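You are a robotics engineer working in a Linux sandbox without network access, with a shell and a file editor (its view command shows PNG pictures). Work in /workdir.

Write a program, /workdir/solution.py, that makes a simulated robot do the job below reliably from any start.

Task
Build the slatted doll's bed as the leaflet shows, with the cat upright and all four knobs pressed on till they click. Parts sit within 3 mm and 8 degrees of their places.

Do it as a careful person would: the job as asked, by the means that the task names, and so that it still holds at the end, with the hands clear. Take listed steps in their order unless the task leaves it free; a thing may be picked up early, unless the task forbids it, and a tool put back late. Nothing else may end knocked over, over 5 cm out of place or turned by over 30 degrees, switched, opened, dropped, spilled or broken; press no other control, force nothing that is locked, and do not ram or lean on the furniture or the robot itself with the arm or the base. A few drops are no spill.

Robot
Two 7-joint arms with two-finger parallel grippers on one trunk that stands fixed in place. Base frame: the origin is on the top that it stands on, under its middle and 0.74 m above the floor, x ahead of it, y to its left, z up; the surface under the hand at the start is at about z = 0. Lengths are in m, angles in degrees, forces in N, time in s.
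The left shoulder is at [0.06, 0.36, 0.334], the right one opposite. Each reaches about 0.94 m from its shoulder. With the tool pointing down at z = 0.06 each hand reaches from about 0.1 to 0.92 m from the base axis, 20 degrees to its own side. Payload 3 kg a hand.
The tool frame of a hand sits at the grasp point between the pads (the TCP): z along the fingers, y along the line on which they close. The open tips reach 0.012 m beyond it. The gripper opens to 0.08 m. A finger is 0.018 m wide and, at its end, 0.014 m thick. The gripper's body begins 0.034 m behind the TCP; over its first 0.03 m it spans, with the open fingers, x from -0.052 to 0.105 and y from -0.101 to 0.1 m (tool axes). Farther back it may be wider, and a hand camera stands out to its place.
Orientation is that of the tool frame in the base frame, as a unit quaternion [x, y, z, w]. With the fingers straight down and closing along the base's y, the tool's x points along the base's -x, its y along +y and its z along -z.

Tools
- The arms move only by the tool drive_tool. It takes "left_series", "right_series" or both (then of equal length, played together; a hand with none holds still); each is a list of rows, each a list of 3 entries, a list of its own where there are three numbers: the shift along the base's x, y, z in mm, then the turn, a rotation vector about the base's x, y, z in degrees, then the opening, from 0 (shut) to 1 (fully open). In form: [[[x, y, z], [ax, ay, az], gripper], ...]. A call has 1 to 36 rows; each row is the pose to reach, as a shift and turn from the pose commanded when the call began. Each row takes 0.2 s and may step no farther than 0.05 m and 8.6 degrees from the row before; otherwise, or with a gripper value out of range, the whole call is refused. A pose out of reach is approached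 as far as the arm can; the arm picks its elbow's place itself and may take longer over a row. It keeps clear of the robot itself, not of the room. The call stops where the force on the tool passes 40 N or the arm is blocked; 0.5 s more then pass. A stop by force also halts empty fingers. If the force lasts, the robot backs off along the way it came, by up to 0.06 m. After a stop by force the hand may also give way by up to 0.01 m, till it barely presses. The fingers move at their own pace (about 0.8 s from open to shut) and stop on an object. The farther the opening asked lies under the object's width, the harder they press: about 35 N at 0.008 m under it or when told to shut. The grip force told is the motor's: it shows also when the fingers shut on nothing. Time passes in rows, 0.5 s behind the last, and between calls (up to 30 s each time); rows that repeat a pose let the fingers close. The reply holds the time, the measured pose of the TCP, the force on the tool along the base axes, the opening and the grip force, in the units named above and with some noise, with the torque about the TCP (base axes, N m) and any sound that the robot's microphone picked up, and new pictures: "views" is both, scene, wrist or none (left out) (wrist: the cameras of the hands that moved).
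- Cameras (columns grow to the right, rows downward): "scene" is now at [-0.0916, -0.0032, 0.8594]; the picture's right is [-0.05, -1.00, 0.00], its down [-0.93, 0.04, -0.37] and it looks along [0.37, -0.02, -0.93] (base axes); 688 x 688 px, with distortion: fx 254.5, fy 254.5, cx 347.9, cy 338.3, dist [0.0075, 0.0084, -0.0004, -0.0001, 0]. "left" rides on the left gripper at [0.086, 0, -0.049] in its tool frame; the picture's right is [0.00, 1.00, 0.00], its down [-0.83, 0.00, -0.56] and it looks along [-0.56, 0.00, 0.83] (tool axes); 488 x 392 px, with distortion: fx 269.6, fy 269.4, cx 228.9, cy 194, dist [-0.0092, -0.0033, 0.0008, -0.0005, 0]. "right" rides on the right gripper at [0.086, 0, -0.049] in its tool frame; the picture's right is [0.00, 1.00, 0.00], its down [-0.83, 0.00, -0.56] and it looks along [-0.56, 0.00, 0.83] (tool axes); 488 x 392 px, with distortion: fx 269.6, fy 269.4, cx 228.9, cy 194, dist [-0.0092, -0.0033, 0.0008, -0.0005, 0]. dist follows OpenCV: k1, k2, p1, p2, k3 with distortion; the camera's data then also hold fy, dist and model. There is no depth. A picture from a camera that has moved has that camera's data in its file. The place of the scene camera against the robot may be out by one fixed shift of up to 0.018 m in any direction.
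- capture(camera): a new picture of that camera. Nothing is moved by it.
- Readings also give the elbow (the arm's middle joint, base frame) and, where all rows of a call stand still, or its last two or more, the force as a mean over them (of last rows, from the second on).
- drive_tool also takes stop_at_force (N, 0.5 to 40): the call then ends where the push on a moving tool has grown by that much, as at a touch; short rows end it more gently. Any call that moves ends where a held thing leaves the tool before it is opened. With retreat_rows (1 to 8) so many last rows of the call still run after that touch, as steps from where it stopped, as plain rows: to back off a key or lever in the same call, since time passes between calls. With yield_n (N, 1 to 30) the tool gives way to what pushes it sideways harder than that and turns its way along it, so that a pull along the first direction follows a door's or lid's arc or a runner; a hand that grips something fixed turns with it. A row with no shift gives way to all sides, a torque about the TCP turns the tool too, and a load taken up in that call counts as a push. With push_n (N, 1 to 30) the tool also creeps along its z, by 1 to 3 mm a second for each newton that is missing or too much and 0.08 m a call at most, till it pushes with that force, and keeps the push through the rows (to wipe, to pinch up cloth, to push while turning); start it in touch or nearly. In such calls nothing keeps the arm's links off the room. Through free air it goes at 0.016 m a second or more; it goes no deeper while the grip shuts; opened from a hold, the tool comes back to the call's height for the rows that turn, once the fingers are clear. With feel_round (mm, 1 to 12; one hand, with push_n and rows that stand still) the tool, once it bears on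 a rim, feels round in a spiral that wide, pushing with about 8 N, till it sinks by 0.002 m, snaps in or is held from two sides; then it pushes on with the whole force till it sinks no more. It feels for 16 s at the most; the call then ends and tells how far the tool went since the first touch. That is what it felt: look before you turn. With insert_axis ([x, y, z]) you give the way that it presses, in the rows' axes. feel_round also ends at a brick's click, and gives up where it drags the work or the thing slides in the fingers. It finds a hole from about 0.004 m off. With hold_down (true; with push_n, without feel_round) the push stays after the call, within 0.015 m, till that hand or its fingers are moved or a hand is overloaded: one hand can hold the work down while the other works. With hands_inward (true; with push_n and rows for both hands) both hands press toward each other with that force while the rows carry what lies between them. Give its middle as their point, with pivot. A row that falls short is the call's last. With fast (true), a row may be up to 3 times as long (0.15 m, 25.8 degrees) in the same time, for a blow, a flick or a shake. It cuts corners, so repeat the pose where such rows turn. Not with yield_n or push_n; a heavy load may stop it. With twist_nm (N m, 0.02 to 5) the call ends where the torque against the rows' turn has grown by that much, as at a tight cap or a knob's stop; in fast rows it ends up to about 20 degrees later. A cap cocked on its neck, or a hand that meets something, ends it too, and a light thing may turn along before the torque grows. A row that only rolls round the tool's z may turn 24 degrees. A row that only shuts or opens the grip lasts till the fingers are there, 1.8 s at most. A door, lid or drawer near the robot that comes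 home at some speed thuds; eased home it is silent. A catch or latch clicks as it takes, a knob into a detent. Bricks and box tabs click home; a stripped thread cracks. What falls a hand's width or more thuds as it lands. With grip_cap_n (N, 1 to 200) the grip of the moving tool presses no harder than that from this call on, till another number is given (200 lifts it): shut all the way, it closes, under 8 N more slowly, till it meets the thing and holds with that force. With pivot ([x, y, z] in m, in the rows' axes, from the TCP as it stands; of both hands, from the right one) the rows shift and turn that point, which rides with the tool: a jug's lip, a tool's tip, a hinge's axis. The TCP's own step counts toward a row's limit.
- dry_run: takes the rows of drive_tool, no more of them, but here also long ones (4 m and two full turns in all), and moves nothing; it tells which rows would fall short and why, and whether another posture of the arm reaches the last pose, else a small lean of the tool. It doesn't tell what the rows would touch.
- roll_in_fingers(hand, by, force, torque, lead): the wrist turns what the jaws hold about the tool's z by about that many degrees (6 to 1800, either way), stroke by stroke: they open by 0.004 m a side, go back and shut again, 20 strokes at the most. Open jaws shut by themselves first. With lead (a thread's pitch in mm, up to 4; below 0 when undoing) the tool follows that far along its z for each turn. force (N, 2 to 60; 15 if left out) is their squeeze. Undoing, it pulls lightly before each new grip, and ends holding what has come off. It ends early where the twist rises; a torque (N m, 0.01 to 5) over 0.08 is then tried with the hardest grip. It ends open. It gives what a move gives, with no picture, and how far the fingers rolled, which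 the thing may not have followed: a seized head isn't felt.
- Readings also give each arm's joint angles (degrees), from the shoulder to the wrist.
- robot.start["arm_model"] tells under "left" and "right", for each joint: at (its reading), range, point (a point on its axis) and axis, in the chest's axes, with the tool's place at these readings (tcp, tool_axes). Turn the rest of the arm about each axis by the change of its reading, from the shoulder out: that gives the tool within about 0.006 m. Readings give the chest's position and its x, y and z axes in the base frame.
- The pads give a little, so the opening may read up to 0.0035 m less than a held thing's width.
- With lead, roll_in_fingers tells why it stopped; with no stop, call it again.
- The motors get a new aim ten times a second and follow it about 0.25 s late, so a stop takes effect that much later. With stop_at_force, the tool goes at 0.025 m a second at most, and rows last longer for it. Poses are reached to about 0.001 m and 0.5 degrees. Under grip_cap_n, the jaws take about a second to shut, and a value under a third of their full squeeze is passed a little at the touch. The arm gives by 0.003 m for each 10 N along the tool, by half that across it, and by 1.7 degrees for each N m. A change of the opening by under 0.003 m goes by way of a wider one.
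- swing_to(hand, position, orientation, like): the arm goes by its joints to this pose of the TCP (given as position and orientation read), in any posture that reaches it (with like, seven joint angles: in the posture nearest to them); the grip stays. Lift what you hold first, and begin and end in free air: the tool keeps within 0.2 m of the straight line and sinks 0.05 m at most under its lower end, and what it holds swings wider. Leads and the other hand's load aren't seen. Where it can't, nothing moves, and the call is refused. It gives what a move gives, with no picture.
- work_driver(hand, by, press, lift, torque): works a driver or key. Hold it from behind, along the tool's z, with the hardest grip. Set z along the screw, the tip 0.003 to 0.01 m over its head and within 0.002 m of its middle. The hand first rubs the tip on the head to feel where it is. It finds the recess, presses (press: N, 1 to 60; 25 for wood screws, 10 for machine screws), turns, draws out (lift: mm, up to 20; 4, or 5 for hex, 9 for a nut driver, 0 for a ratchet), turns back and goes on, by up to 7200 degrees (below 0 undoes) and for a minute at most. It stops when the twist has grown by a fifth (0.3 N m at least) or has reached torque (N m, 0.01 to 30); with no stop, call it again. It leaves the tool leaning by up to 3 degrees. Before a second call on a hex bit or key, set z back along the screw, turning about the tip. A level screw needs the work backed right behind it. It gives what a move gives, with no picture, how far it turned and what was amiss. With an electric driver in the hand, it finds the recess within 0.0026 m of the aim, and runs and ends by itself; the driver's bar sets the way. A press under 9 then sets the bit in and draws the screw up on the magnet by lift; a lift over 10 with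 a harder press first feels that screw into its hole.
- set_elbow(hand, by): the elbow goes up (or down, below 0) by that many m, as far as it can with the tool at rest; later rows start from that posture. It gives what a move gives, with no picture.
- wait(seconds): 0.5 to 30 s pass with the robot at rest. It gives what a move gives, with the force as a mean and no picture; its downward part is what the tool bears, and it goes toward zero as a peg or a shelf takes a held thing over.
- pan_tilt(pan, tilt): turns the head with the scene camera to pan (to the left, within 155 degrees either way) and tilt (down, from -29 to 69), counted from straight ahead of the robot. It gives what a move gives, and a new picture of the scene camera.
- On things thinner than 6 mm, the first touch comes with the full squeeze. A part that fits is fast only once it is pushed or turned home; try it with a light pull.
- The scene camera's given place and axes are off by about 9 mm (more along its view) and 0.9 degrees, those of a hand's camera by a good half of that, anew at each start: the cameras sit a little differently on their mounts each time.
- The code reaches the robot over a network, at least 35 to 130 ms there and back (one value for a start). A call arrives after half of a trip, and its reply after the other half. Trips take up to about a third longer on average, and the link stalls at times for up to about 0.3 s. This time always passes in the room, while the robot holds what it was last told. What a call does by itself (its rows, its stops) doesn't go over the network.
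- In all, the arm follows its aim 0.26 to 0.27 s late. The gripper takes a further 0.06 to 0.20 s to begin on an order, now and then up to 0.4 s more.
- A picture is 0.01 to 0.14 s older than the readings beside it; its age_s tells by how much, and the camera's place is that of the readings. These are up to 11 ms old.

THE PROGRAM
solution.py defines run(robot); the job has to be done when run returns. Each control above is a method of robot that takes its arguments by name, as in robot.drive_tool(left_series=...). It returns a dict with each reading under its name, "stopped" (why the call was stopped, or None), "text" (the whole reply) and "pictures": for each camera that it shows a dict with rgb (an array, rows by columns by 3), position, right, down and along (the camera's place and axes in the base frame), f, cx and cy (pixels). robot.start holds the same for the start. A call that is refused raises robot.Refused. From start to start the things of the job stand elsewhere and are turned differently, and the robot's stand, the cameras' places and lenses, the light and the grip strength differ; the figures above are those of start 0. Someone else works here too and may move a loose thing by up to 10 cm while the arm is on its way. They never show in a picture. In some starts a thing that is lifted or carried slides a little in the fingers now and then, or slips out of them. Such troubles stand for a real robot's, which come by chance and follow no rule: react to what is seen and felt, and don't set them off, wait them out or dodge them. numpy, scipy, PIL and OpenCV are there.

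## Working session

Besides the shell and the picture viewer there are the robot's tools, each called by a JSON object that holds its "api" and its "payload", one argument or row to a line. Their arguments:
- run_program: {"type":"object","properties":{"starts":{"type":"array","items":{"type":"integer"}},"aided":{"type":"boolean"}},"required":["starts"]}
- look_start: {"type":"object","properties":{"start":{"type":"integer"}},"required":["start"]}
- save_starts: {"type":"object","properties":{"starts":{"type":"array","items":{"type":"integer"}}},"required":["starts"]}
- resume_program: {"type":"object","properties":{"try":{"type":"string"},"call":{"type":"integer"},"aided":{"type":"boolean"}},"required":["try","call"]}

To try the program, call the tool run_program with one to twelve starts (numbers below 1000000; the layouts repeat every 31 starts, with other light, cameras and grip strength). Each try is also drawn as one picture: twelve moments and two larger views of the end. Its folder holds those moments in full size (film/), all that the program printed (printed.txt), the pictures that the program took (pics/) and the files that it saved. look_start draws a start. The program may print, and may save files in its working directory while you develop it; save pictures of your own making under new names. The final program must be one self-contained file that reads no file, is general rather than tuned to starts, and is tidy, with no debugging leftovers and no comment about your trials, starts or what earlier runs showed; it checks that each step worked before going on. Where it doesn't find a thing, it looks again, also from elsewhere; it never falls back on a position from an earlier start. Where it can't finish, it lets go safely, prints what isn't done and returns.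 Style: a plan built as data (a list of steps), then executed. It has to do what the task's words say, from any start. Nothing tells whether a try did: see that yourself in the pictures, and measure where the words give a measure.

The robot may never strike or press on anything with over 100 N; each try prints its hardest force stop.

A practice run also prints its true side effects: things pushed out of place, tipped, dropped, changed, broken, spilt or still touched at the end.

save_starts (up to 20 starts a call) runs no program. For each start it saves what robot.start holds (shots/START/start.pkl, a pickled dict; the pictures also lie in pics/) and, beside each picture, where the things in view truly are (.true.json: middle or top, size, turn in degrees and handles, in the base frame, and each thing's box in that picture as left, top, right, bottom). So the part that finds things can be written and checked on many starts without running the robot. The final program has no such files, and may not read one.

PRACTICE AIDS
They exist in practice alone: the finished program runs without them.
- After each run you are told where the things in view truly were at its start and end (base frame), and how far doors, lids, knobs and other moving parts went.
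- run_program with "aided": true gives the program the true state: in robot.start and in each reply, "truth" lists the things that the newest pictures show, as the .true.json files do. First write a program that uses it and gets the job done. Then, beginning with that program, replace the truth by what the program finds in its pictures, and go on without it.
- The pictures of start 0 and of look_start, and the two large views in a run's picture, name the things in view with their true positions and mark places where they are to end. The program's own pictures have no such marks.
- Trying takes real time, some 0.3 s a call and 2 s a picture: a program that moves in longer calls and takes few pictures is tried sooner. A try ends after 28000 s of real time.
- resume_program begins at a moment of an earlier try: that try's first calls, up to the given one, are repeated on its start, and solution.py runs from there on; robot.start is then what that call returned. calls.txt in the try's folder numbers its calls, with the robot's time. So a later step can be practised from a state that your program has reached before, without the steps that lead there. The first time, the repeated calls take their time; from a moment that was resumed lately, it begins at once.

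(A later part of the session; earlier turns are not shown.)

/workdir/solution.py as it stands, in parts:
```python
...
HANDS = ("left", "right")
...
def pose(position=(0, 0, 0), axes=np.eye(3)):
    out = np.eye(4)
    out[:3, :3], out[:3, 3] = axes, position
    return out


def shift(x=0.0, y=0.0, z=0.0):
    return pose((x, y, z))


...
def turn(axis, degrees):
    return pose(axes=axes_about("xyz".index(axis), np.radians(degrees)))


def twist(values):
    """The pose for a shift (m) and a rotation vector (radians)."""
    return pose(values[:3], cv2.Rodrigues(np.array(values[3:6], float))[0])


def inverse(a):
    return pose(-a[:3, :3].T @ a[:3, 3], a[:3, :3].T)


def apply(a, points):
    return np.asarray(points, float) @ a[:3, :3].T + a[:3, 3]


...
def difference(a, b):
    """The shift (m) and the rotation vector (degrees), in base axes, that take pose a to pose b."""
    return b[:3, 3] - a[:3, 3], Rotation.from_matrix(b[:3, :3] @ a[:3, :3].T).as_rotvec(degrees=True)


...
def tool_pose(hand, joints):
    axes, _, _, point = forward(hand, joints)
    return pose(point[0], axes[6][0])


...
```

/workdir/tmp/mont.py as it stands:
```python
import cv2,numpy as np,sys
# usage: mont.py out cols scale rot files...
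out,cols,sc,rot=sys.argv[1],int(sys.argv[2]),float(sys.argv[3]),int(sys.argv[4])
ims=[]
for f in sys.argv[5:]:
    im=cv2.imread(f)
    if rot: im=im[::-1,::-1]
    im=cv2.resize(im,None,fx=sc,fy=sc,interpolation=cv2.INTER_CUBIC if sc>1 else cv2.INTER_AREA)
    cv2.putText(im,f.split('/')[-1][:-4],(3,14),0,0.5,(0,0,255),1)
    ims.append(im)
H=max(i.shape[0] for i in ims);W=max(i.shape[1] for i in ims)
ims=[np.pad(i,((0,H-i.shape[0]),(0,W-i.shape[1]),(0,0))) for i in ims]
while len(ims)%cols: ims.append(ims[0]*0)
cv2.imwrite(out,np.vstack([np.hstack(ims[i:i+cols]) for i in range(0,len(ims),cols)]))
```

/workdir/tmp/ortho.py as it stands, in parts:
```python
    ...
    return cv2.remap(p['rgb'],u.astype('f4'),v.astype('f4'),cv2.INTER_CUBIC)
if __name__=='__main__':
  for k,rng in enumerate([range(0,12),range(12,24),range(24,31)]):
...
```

{"api": "run_program", "payload": {
  "starts": [0]
}}

```text
start 0: the program ran to its end; ended at 132 s after 45 calls; force stops 0; side effects: none; picture: runs/005_start0/film.png
truly, at the start (base frame, m): doll bed frame middle [0.315, 0.071, 0.025], turned -93.0 degrees; bed lath middle [0.301, -0.094, 0.006], turned -90.0 degrees; bed lath middle [0.286, -0.163, 0.006], turned -95.0 degrees; bed lath middle [0.305, -0.217, 0.006], turned -90.0 degrees; bed lath middle [0.129, -0.014, 0.006], turned 0.0 degrees; bed lath middle [0.146, -0.214, 0.006], turned 174.0 degrees; headboard slat middle [0.346, 0.407, 0.06], turned -85.0 degrees; headboard slat middle [0.35, 0.356, 0.06], turned -85.0 degrees; headboard slat middle [0.354, 0.304, 0.06], turned -85.0 degrees; headboard slat middle [0.358, 0.252, 0.06], turned -85.0 degrees; footboard panel middle [0.29, 0.327, 0.04], turned -85.0 degrees; tall bed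 post middle [0.407, 0.412, 0.069], turned -85.0 degrees; tall bed post middle [0.412, 0.361, 0.069], turned -85.0 degrees; head rail middle [0.425, -0.178, 0.008], turned -170.0 degrees; short bed post middle [0.474, 0.4, 0.043], turned -10.0 degrees; short bed post middle [0.187, 0.266, 0.043], turned -83.0 degrees
truly, at the end (base frame, m): doll bed frame middle [0.315, 0.071, 0.025], turned -93.0 degrees; bed lath middle [0.301, -0.094, 0.006], turned -90.0 degrees; bed lath middle [0.286, -0.163, 0.006], turned -95.0 degrees; bed lath middle [0.305, -0.217, 0.006], turned -90.0 degrees; bed lath middle [0.129, -0.014, 0.006], turned 0.0 degrees; bed lath middle [0.146, -0.214, 0.006], turned 174.0 degrees; headboard slat middle [0.346, 0.407, 0.06], turned -85.0 degrees; headboard slat middle [0.35, 0.356, 0.06], turned -85.0 degrees; headboard slat middle [0.354, 0.304, 0.06], turned -85.0 degrees; headboard slat middle [0.358, 0.252, 0.06], turned -85.0 degrees; footboard panel middle [0.29, 0.327, 0.04], turned -85.0 degrees; tall bed post middle [0.407, 0.412, 0.069], turned -85.0 degrees; tall bed post middle [0.412, 0.361, 0.069], turned -85.0 degrees; head rail middle [0.425, -0.178, 0.008], turned -170.0 degrees; short bed post middle [0.474, 0.4, 0.043], turned -10.0 degrees; short bed post middle [0.187, 0.266, 0.043], turned -83.0 degrees
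.01] [ 28.5  -3.2  24.6 136.1  21.   46.8  83.7] None [0.0, -0.5, 0.9] 0.0797
right [0.315  0.0431 0.2276] err [ 0.2    -0.2598  0.2973] [-0.15  0.08  0.01] [ -3.7 -13.8  61.7 145.9  36.9  33.9 118.7] None [-0.2, 0.3, -0.4] 0.0797
right [0.3487 0.0373 0.1747] err [0.9917 0.6083 0.018 ] [0.17 0.04 0.02] [ -5.3   9.   55.1 139.4  20.8  35.7  77.4] None [-0.2, -0.9, 0.7] 0.0797
right [0.3513 0.071  0.3042] err [-0.1405 -0.5     0.1127] [0.13 0.03 0.09] [ -5.4   6.5  57.9 117.2  10.2  71.3  48.5] None [-1.2, 0.1, -0.4] 0.0797
right [ 0.42 -0.1   0.33] err [1.  0.4 1.1] [0.23 0.23 0.11] [-11.7 -24.5  43.9 137.   19.3  62.8  20.3] None [0.4, 1.1, -0.4] 0.0797
right [ 0.4202 -0.0998  0.3302] err [0.7 0.3 0.9] [0.23 0.23 0.11] [-11.7 -24.5  43.9 137.   19.3  62.8  20.3] None [-0.1, -0.1, 0.6] 0.0797
right [ 0.4205 -0.0995  0.3305] err [0.4 1.1 0.5] [0.23 0.23 0.11] [-11.7 -24.4  44.  136.9  19.3  62.7  20.5] None [0.0, 0.7, -0.7] 0.0797
right [ 0.421 -0.099  0.331] err [0.7 0.6 0. ] [0.23 0.23 0.11] [-11.8 -24.2  44.1 136.7  19.1  62.7  20.5] None [-0.7, 0.1, -1.5] 0.0797
right [ 0.42 -0.1   0.33] err [0.7 0.6 0.2] [0.23 0.23 0.11] [-11.7 -24.4  44.  137.1  19.3  62.6  20.4] None [-0.5, 0.1, 0.2] 0.0797
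right [ 0.42 -0.1   0.33] err [0.7 0.6 0.2] [0.23 0.23 0.11] [-11.7 -24.4  44.  137.1  19.3  62.6  20.4] None [-0.3, -0.5, 1.2] 0.0797
[ 0.4207 -0.0994  0.3302]
right [ 0.35 -0.1   0.4 ] err [-0.3  0.4  0.8] [ 0.16 -0.    0.  ] [ 12.7 -33.9  24.3 138.1  13.9  73.7 -60.7] None [-0.4, -0.1, -0.3] 0.0797
right [ 0.28 -0.1   0.4 ] err [ 0.3 -1.3 -0.1] [ 0.02 -0.24  0.19] [  31.9  -29.9    2.8  138.1   25.1   90.5 -130.1] None [0.1, 0.2, 0.3] 0.0797
right [ 0.25 -0.05  0.2 ] err [ 0.7 -0.3  0.4] [ 0.02 -0.24  0.19] [  37.8  -12.1   10.   153.2   35.7   57.  -137.6] None [0.0, 1.0, 0.4] 0.0797
right [ 0.35 -0.1   0.4 ] err [ 0.5 -0.9 -0.3] [-0.    0.16  0.08] [ 15.1 -33.2  22.2 138.3  12.5  73.3 -59.7] None [0.3, 1.0, -0.5] 0.0797
right [0.35 0.   0.4 ] err [ 0.7 -0.8 -0.1] [ 0.05 -0.    0.  ] [ 29.  -30.6  14.1 146.7  53.   46.  -79.6] None [-0.9, 0.4, 0.2] 0.0797
left [0.38 0.3  0.38] err [-0.6  0.4 -1.8] [ 0.11 -0.11  0.23] [  7.5 -42.9   2.6 150.3   1.7  72.5   9.1] None [-0.1, 0.2, -0.4] 0.0798
left [0.38 0.3  0.38] err [ 0.2  1.6 -0.1] [-0.16 -0.16 -0.16] [ 28.8 -44.4 -15.2 149.8 -10.9  73.8 -69.3] None [-0.3, -0.2, -0.6] 0.0798
left [0.38 0.3  0.38] err [-0.1  0.5  0.4] [ 0.24  0.08 -0.08] [-14.  -45.7  20.1 149.4  14.6  75.   86.3] None [-0.6, -0.3, -0.4] 0.0202
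```

```bash
cd /workdir; head -22 runs/005_start0/printed.txt; cat > tmp/lg.py <<'E'
import pickle,sys,numpy as np
sys.path.insert(0,'/workdir')
np.set_printoptions(precision=4,suppress=True,linewidth=170)
def load(run):
    import glob
    d=glob.glob(f'/workdir/runs/{int(run):03d}_*')[0]
    out=[]
    with open(d+'/log.pkl','rb') as f:
        while True:
            try: out.append(pickle.load(f))
            except Exception: break
    return out
E
python3 - <<'E'
import sys; sys.path.insert(0,'tmp')
from lg import *
from solution import *
L=load(5)
print(L[-1][2].keys())
for n,kw,r in L:
    for h in HANDS:
        if h in r.get('pictures',{}) and h+'_position' in r:
            p=r['pictures'][h]; A=pose(r[h+'_position'],Rotation.from_quat(r[h+'_orientation']).as_matrix())
            C=inverse(A)@pose(p['position'],np.array([p['right'],p['down'],p['along']]).T)
            F=tool_pose(h,r[h+'_joint angles']); d=difference(A,F)
            print(h,(C[:3,3]*1000).round(2),C[:3,0],C[:3,2],'fk',(d[0]*1000).round(1),d[1].round(2))
E
P=runs/005_start0/pics; ls $P | tail -14
```

```text
right [ 0.42 -0.36  0.36] err [-0.7  1.2 -0.3] [0. 0. 0.] [  7.5 -35.4  -6.4 148.   -4.   67.3   3.8] None [-0.1, 0.4, 0.3] 0.0797
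left [0.42 0.25 0.36] err [-0.2 -0.8  0. ] [0. 0. 0.] [  8.3 -32.1   7.8 145.4   4.5  66.5  13.1] None [-0.7, 0.0, -0.1] 0.0798
left [0.3566 0.071  0.2444] err [ 0.0301  0.9    -1.5156] [-0.09  0.14  0.13] [ 18.   -8.2  21.2 139.4  16.6  64.5  29.3] None [-0.8, -0.1, -0.1] 0.0798
left [0.3323 0.0537 0.2473] err [1.0991 0.2009 1.2012] [-0.02 -0.02  0.2 ] [ 23.4 -10.   24.2 139.9   5.1  63.6  -0.9] None [0.2, 0.0, -0.9] 0.0798
left [0.315  0.0431 0.2276] err [0.7    0.2402 0.0973] [ 0.26  0.01 -0.08] [ 28.4 -10.1  25.7 144.   -5.   56.8 -33.6] None [0.0, 0.9, 0.8] 0.0798
left [0.2952 0.0512 0.2276] err [ 0.4567 -0.3433  0.4973] [0.05 0.03 0.18] [ 35.1 -17.9  22.7 153.5  -9.8  46.6 -71.3] None [0.1, -0.6, 0.1] 0.0798
left [0.315  0.1379 0.2473] err [-1.3     0.957  -0.4453] [ 0.01 -0.1  -0.15] [ 33.6 -35.    5.5 167.2  17.4  42.3 -64.3] None [-0.2, -0.4, 0.7] 0.0798
left [0.3563 0.0297 0.1701] err [-0.464  -0.436   1.0473] [-0.    0.05  0.01] [ 24.8  10.5  23.2 129.3  -2.9  65.4   5.3] None [0.5, 0.0, -1.1] 0.0798
left [0.3219 0.071  0.2016] err [0.4641 0.     0.8345] [0.01 0.16 0.23] [ 24.2 -14.4  23.6 154.1  13.1  42.8  37.2] None [-0.2, 0.1, -0.2] 0.0798
left [0.3323 0.0883 0.2473] err [-0.1009 -0.0009  0.5012] [-0.15  0.16  0.02] [ 19.8 -21.7  20.4 153.3  27.9  52.3  65.5] None [-0.9, 0.0, 0.0] 0.0798
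left [0.315  0.0989 0.2276] err [ 0.     -0.8402 -0.0027] [-0.1   0.15 -0.1 ] [ 17.3 -29.4  29.2 163.7  40.3  39.2 103.4] None [-0.5, 0.2, -0.1] 0.0798
left [0.3487 0.1047 0.1747] err [-1.1083 -0.0083  0.418 ] [-0.11 -0.05  0.09] [ 18.5  -9.7  18.4 155.1  34.   42.1  54.6] None [1.4, -0.3, -0.1] 0.0798
left [0.3513 0.071  0.3042] err [ 1.7595 -0.2    -0.3873] [-0.11  0.25  0.02] [ 21.1 -13.4  17.4 135.2  16.4  73.9  30.7] None [-0.4, -1.0, 0.4] 0.0798
left [0.42 0.25 0.36] err [-0.4  1.4 -0.8] [ 0.11 -0.23 -0.23] [ 11.  -32.1   5.2 145.8   2.9  66.1  14.1] None [-0.1, 0.3, 0.2] 0.0798
left [0.42 0.5  0.36] err [ 1.1  0.2 -0.2] [-0.13  0.09  0.15] [ -6.7 -30.4 -13.1 143.7  -7.   66.3   4.9] None [-0.2, -0.4, 0.2] 0.0798
right [ 0.42 -0.1   0.33] err [1.1 0.6 1. ] [0. 0. 0.] [ 19.1 -18.1  15.7 137.6   5.6  60.   31.3] None [-0.2, 0.7, 0.3] 0.0797
right [0.3566 0.071  0.2444] err [ 0.1301 -0.6    -0.4156] [-0.09  0.25  0.13] [ 26.8   9.2  24.7 120.1  12.4  64.4  44.9] None [0.1, 0.3, 0.2] 0.0797
right [0.3323 0.0883 0.2473] err [ 0.6991  0.1991 -0.2988] [-0.06  0.2  -0.1 ] [ 29.7  10.6  29.1 117.4  -1.7  67.3  14.9] None [-0.2, -1.1, 0.0] 0.0797
right [0.315  0.0989 0.2276] err [ 0.8    -0.0402 -0.3027] [-0.1   0.17  0.06] [ 31.   12.2  33.1 119.3 -14.   64.4 -18.3] None [-0.2, -0.7, 0.7] 0.0797
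right [0.2952 0.0908 0.2276] err [-1.0433 -0.6567 -0.1027] [-0.12  0.2  -0.05] [ 29.4   4.9  37.1 129.3 -20.   54.  -55.6] None [-0.2, 0.3, 0.0] 0.0797
right [0.315  0.0041 0.2473] err [ 0.3    -0.657   0.0547] [-0.01 -0.26  0.14] [ 27.4 -15.8  27.1 150.1  22.4  37.2 -53.2] None [0.2, -0.2, -0.7] 0.0797
right [0.3563 0.1123 0.1701] err [-0.764   0.236  -0.5527] [-0.01  0.19  0.23] [ 31.1  29.5  28.5 104.   -8.1  73.7  18. ] None [0.5, -0.4, 0.7] 0.0797
dict_keys(['stopped', 'text', 'taken', 'pictures'])
left [ 85.4   0.1 -48.4] [ 0.0004  1.     -0.0013] [-0.5623  0.0013  0.8269] fk [0.3 0.  0.8] [ 0.01 -0.06 -0.01]
right [ 86.3  -0.3 -48.8] [ 0.0006  1.     -0.0014] [-0.5626  0.0014  0.8267] fk [ 0.2 -0.3  0.3] [ 0.01  0.01 -0.06]
left [ 85.62   0.03 -48.27] [ 0.0002  1.     -0.0011] [-0.5632  0.001   0.8264] fk [-0.4 -0.5  0.3] [-0.04 -0.08 -0.09]
left [ 85.36   0.1  -48.06] [ 0.0003  1.     -0.0013] [-0.5608  0.0012  0.828 ] fk [-0.1  0.  -0.3] [ 0.04  0.05 -0.01]
left [ 85.93   0.19 -48.07] [ 0.      1.     -0.0012] [-0.5619  0.001   0.8273] fk [-0.1  0.3 -0.2] [-0.08 -0.    0.01]
left [ 86.13   0.29 -48.02] [-0.0004  1.      0.0013] [-0.561  -0.0012  0.8278] fk [-0.   0.2 -0.3] [ 0.09  0.04 -0.04]
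left [ 86.12   0.7  -48.08] [-0.0005  1.      0.0002] [-0.5608 -0.0003  0.828 ] fk [-0.3  0.2 -0.5] [ 0.03  0.11 -0.07]
left [ 85.13   0.53 -48.54] [ 0.0012  1.     -0.0011] [-0.5604  0.0015  0.8282] fk [0.1 0.1 0.2] [ 0.08  0.07 -0.02]
left [ 85.39   0.13 -47.95] [-0.0004  1.     -0.0008] [-0.5629  0.0004  0.8264] fk [ 0.1 -0.   0.3] [-0.04 -0.09 -0.11]
left [ 85.28  -0.25 -48.29] [-0.0001  1.     -0.0006] [-0.5638  0.0005  0.8259] fk [-0.   0.2 -0.2] [ 0.02  0.02 -0.02]
left [ 85.74  -0.45 -48.11] [ 0.0004  1.     -0.0007] [-0.5636  0.0008  0.8261] fk [0.4 0.1 0.6] [-0.04 -0.02  0.06]
left [ 85.34  -0.05 -47.96] [ 0.0007  1.0001 -0.0002] [-0.5639  0.0005  0.8258] fk [0.4 0.2 0.2] [ 0.03 -0.09  0.07]
left [ 85.43   0.18 -48.2 ] [ 0.0018  1.     -0.0002] [-0.5636  0.0012  0.8261] fk [-0.1 -0.2 -0.2] [-0.02 -0.08  0.03]
right [ 86.29  -0.27 -48.53] [ 0.0007  1.     -0.0007] [-0.5638  0.001   0.826 ] fk [ 0.3 -0.1 -0. ] [-0.01 -0.07 -0.02]
right [ 86.33   0.06 -48.89] [ 0.0001  1.     -0.0014] [-0.5632  0.0012  0.8262] fk [-0.4  0.2  0.1] [-0.01  0.02  0.05]
right [ 86.23   0.08 -48.81] [ 0.0007  1.     -0.0008] [-0.5628  0.001   0.8266] fk [-0.6 -0.3 -0.2] [-0.09  0.12  0.09]
right [ 85.85   0.5  -49.  ] [-0.0009  1.      0.0018] [-0.5628 -0.002   0.8266] fk [-0.2  0.2  0.1] [ 0.02 -0.07  0.02]
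right [ 86.42   0.18 -49.15] [ 0.0008  1.     -0.0018] [-0.5629  0.0019  0.8265] fk [-0.2  0.2  0.4] [-0.01  0.1   0.09]
right [ 86.19   0.14 -48.81] [ 0.0009  1.     -0.0001] [-0.5645  0.0006  0.8254] fk [ 0.7 -0.4 -0.3] [ 0.03 -0.09 -0.05]
right [ 86.26  -0.2  -48.95] [ 0.0002  1.     -0.0014] [-0.5618  0.0013  0.8273] fk [-0.2  0.5  0.5] [0.03 0.02 0.06]
right [ 86.15  -0.47 -48.79] [-0.0004  1.     -0.0015] [-0.5623  0.0011  0.827 ] fk [-0.1 -0.1  0.5] [-0.02 -0.07 -0.06]
right [ 85.8   -0.28 -48.73] [0.0004 1.     0.0006] [-0.5597 -0.0001  0.8286] fk [-0.2  0.3 -0.1] [0.07 0.06 0.1 ]
right [ 86.03  -0.28 -49.07] [ 0.      1.     -0.0017] [-0.5617  0.0014  0.8273] fk [-0.3 -0.5 -0.5] [-0.03  0.08 -0.04]
right [ 86.6   -0.42 -48.49] [-0.0004  1.     -0.0009] [-0.5635  0.0005  0.8261] fk [-0.4 -0.2 -0.2] [-0.07 -0.11 -0.  ]
right [ 85.97   0.23 -48.74] [0.0001 0.9999 0.0005] [-0.5625 -0.0004  0.8268] fk [-0.3  0.2 -0.4] [-0.06  0.08  0.03]
right [ 85.87   0.23 -48.91] [0.0004 1.     0.0006] [-0.5626 -0.0003  0.8267] fk [-0.4  0.1 -0.1] [-0.06 -0.02  0.08]
038_right.json
038_right.png
040_right.json
040_right.png
052_right.json
052_right.png
053_right.json
053_right.png
059_right.json
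059_right.png
062_right.json
062_right.png
065_right.json
065_right.png
```

```bash
cd /workdir; P=runs/005_start0/pics; python3 tmp/mont.py tmp/a.png 3 1.3 1 $P/052_right.png $P/053_right.png $P/059_right.png $P/062_right.png $P/065_right.png $P/040_right.png;  python3 tmp/mont.py tmp/b.png 4 1 1 $(ls $P/*left.png | tail -n +2 | head -12)
```

```text
(no output)
```

View /workdir/tmp/a.png

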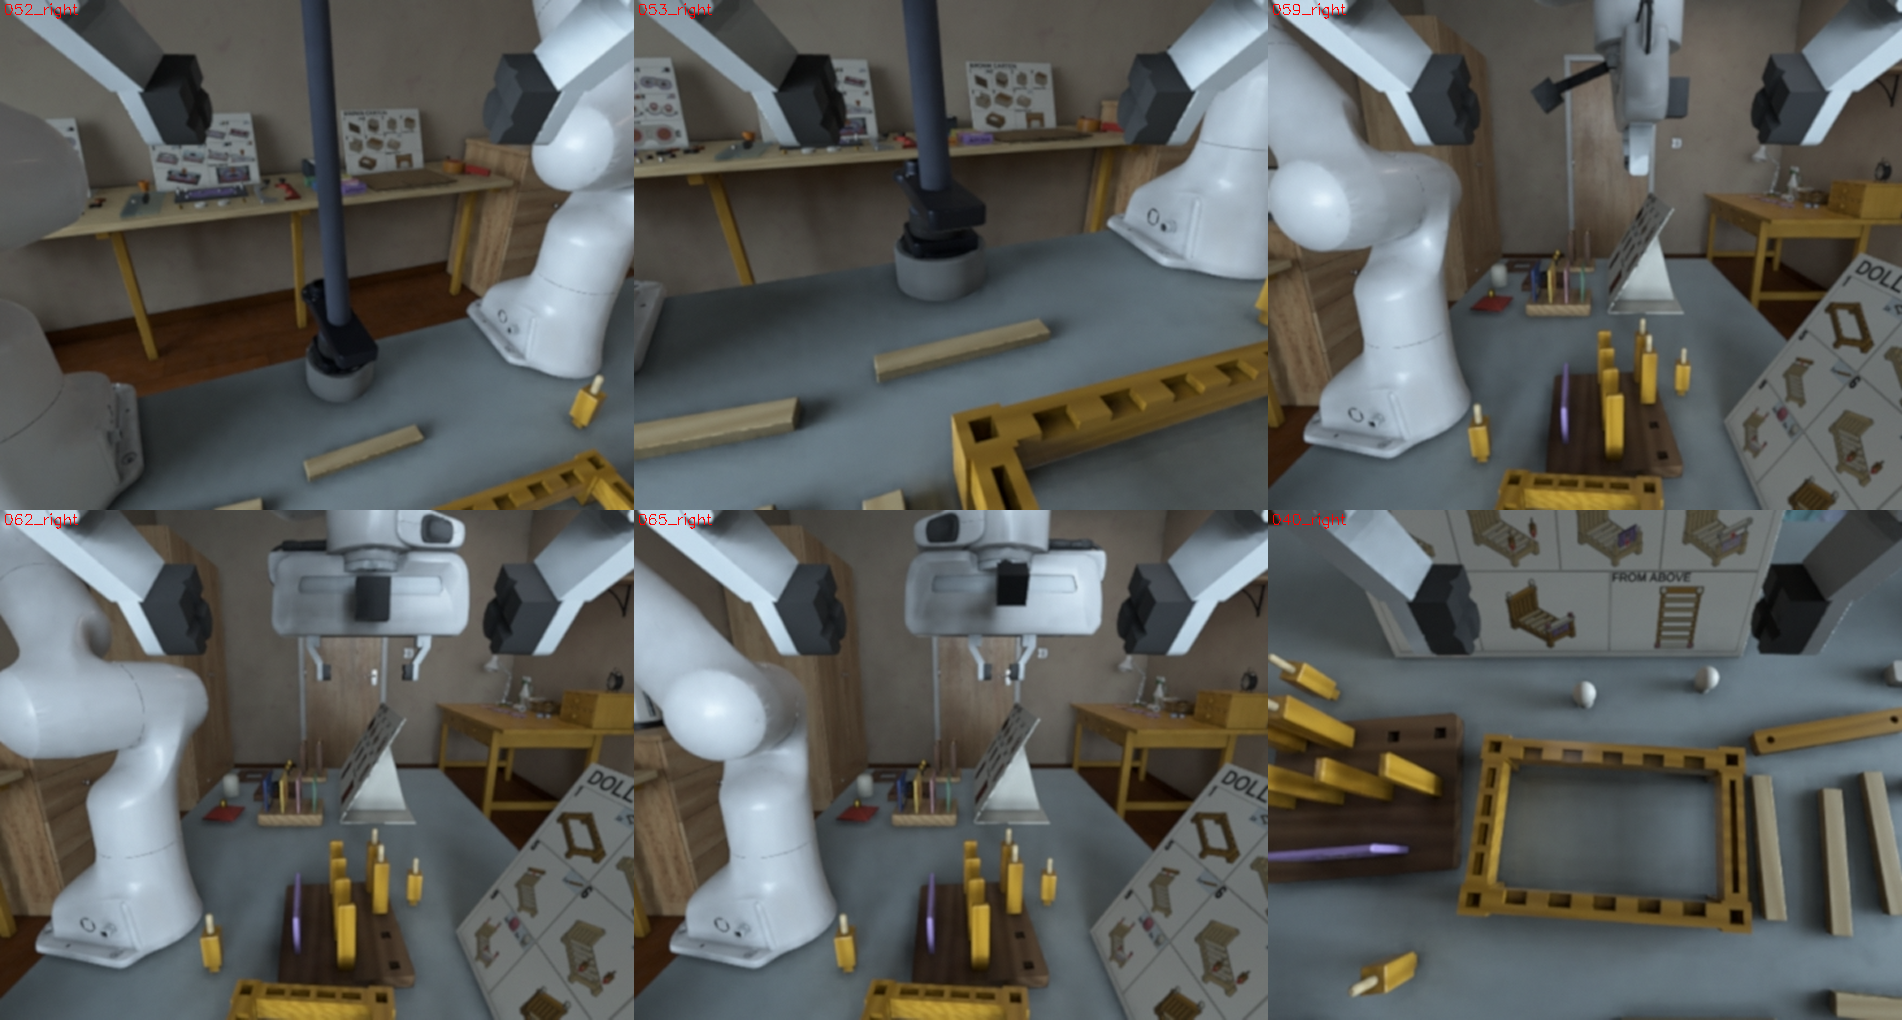

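View /workdir/tmp/b.png

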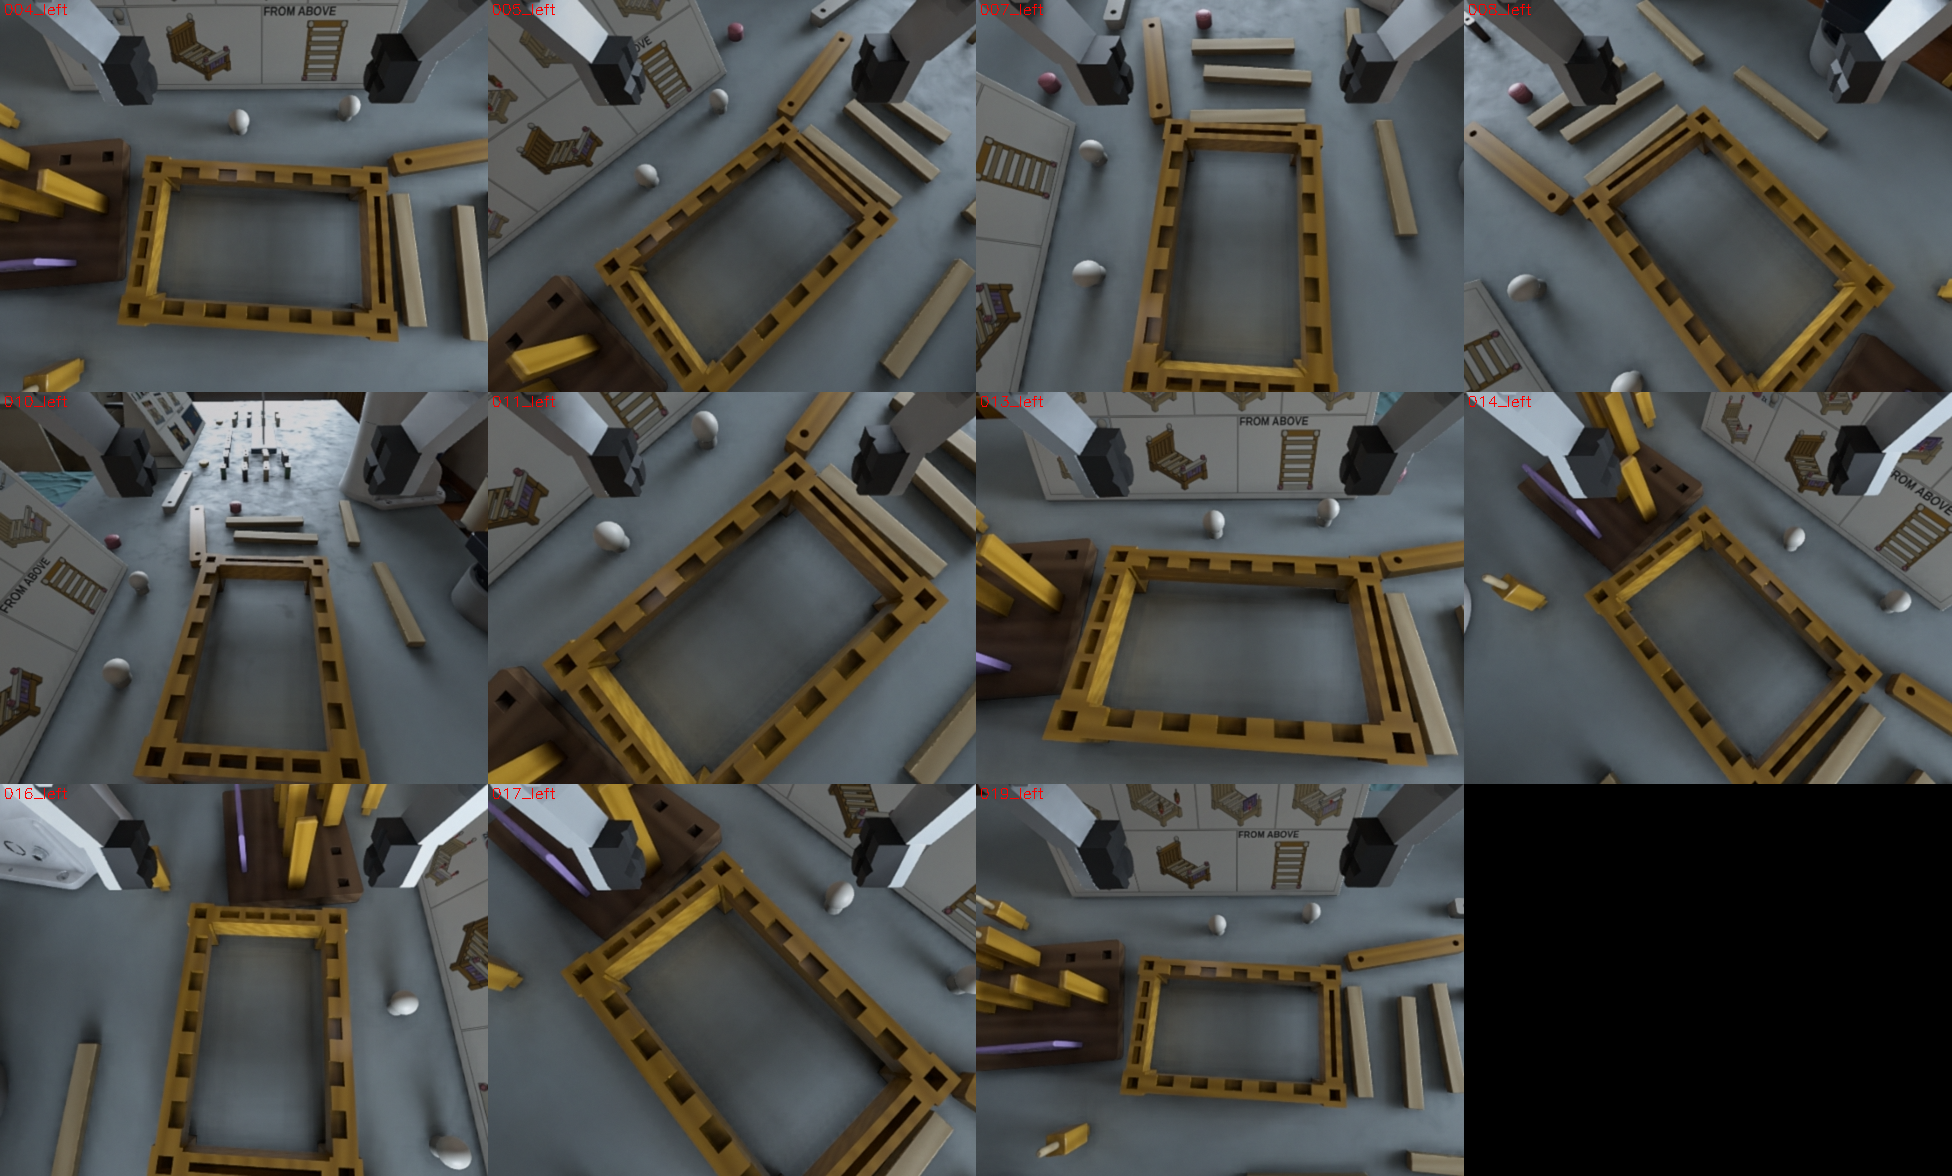

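```bash
cd /workdir; cat > tmp/ba0.py <<'E'
import sys; sys.path.insert(0,'tmp')
from lg import *
from solution import *
MOUNT=pose((0.086,0,-0.049),np.array([[0,1,0],[-0.8270,0,-0.5622],[-0.5622,0,0.8270]]).T)
def views(run):
    V=[]
    for n,kw,r in load(run):
        for h in HANDS:
            if h in r.get('pictures',{}) and h+'_position' in r:
                p=r['pictures'][h]; A=pose(r[h+'_position'],Rotation.from_quat(r[h+'_orientation']).as_matrix())
                C=pose(p['position'],Rotation.from_matrix(np.array([p['right'],p['down'],p['along']]).T).as_matrix())
                V.append(dict(h=h,p=p,A=A,C=C,q=r[h+'_joint angles']))
    return V
def proj(p,C,P,k=(0,0,0,0)):
    Q=apply(inverse(C),P); a=Q[...,0]/Q[...,2]; b=Q[...,1]/Q[...,2]
    k1,k2,p1,p2,k3=p['dist']; r2=a*a+b*b; g=1+(k1+k[3])*r2+k2*r2*r2
    return np.stack([(p['f']+k[0])*(a*g+2*p1*a*b+p2*(r2+2*a*a))+p['cx']+k[1],(p['fy']+k[0])*(b*g+p1*(r2+2*b*b)+2*p2*a*b)+p['cy']+k[2]],-1)
def rect(v,C,F,z,xr,yr,res):
    X,Y=np.meshgrid(np.arange(-xr,xr+1e-9,res),np.arange(yr,-yr-1e-9,-res))
    uv=proj(v['p'],C,apply(F,np.stack([X,Y,np.full_like(X,z)],-1))).astype('f4')
    return cv2.remap(v['p']['rgb'],uv[...,0],uv[...,1],cv2.INTER_CUBIC)
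if __name__=='__main__':
    V=views(5)[2:24]
    F=shift(0.315,0.071,0)@turn('z',-93)
    # find the mortises as dark blobs near their predicted places
    obs=[]
    for i,v in enumerate(V):
        im=rect(v,v['C'],F,0.05,0.16,0.12,0.0005).astype('f4')
        g=im[...,0]
        k=np.ones((45,45),'f4'); k[9:36,9:36]=0; k/=k.sum(); k[10:35,10:35]=-1/625
        s=cv2.filter2D(g,-1,k)
        for sx in (-1,1):
            for sy in (-1,1):
                c=int((sx*0.115+0.16)/0.0005);r=int((0.12-sy*0.07)/0.0005)
                w=s[r-22:r+23,c-22:c+23]; j=np.unravel_index(w.argmax(),w.shape)
                if w.max()>30 and g[r-30:r+30,c-30:c+30].min()>0:
                    P=apply(F,[(c-22+j[1])*0.0005-0.16,0.12-(r-22+j[0])*0.0005,0.05])
                    obs.append((i,sx,sy,proj(v['p'],v['C'],P)))
    print(len(obs))
    def res(x):
        Fx=shift(x[12],x[13],0)@turn('z',x[14]); D={'left':twist(x[:6]),'right':twist(x[6:12])}
        return np.concatenate([proj(V[i]['p'],V[i]['C']@D[V[i]['h']],apply(Fx,[sx*x[15],sy*x[16],0.05]))-uv for i,sx,sy,uv in obs])
    o=least_squares(res,np.r_[np.zeros(12),0.315,0.071,-93,0.115,0.07],loss='soft_l1',f_scale=0.5,x_scale='jac')
    x=o.x; print(x,np.median(np.abs(o.fun)))
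    Fx=shift(x[12],x[13],0)@turn('z',x[14]); D={'left':twist(x[:6]),'right':twist(x[6:12])}
    ims=np.array([rect(v,v['C']@D[v['h']],Fx,0.05,0.14,0.095,0.00015) for v in V])
    im=np.median(ims,0).astype('u1')
    im=np.clip(im*1.6,0,255).astype('u1')
    for t in range(-140,141,10):
        c=int(round((t+140)/0.15)); cv2.line(im,(c,620),(c,645),(255,0,0)); cv2.putText(im,str(t),(c-12,660),0,0.4,(255,255,255))
    for t in range(-90,91,10):
        c=int(round((95-t)/0.15)); cv2.line(im,(920,c),(945,c),(255,0,0)); cv2.putText(im,str(t),(950,c+4),0,0.4,(255,255,255))
    cv2.imwrite('tmp/a.png',im[...,::-1]); np.save('tmp/x0.npy',x)
E
python3 tmp/ba0.py
```

```text
66
[  0.0004  -0.0024  -0.0037   0.0023   0.0057   0.0057   0.0032   0.0019  -0.0017   0.0074   0.0035  -0.0005   0.3153   0.0712 -93.3101   0.1166   0.0719] 0.21552726650187992
```

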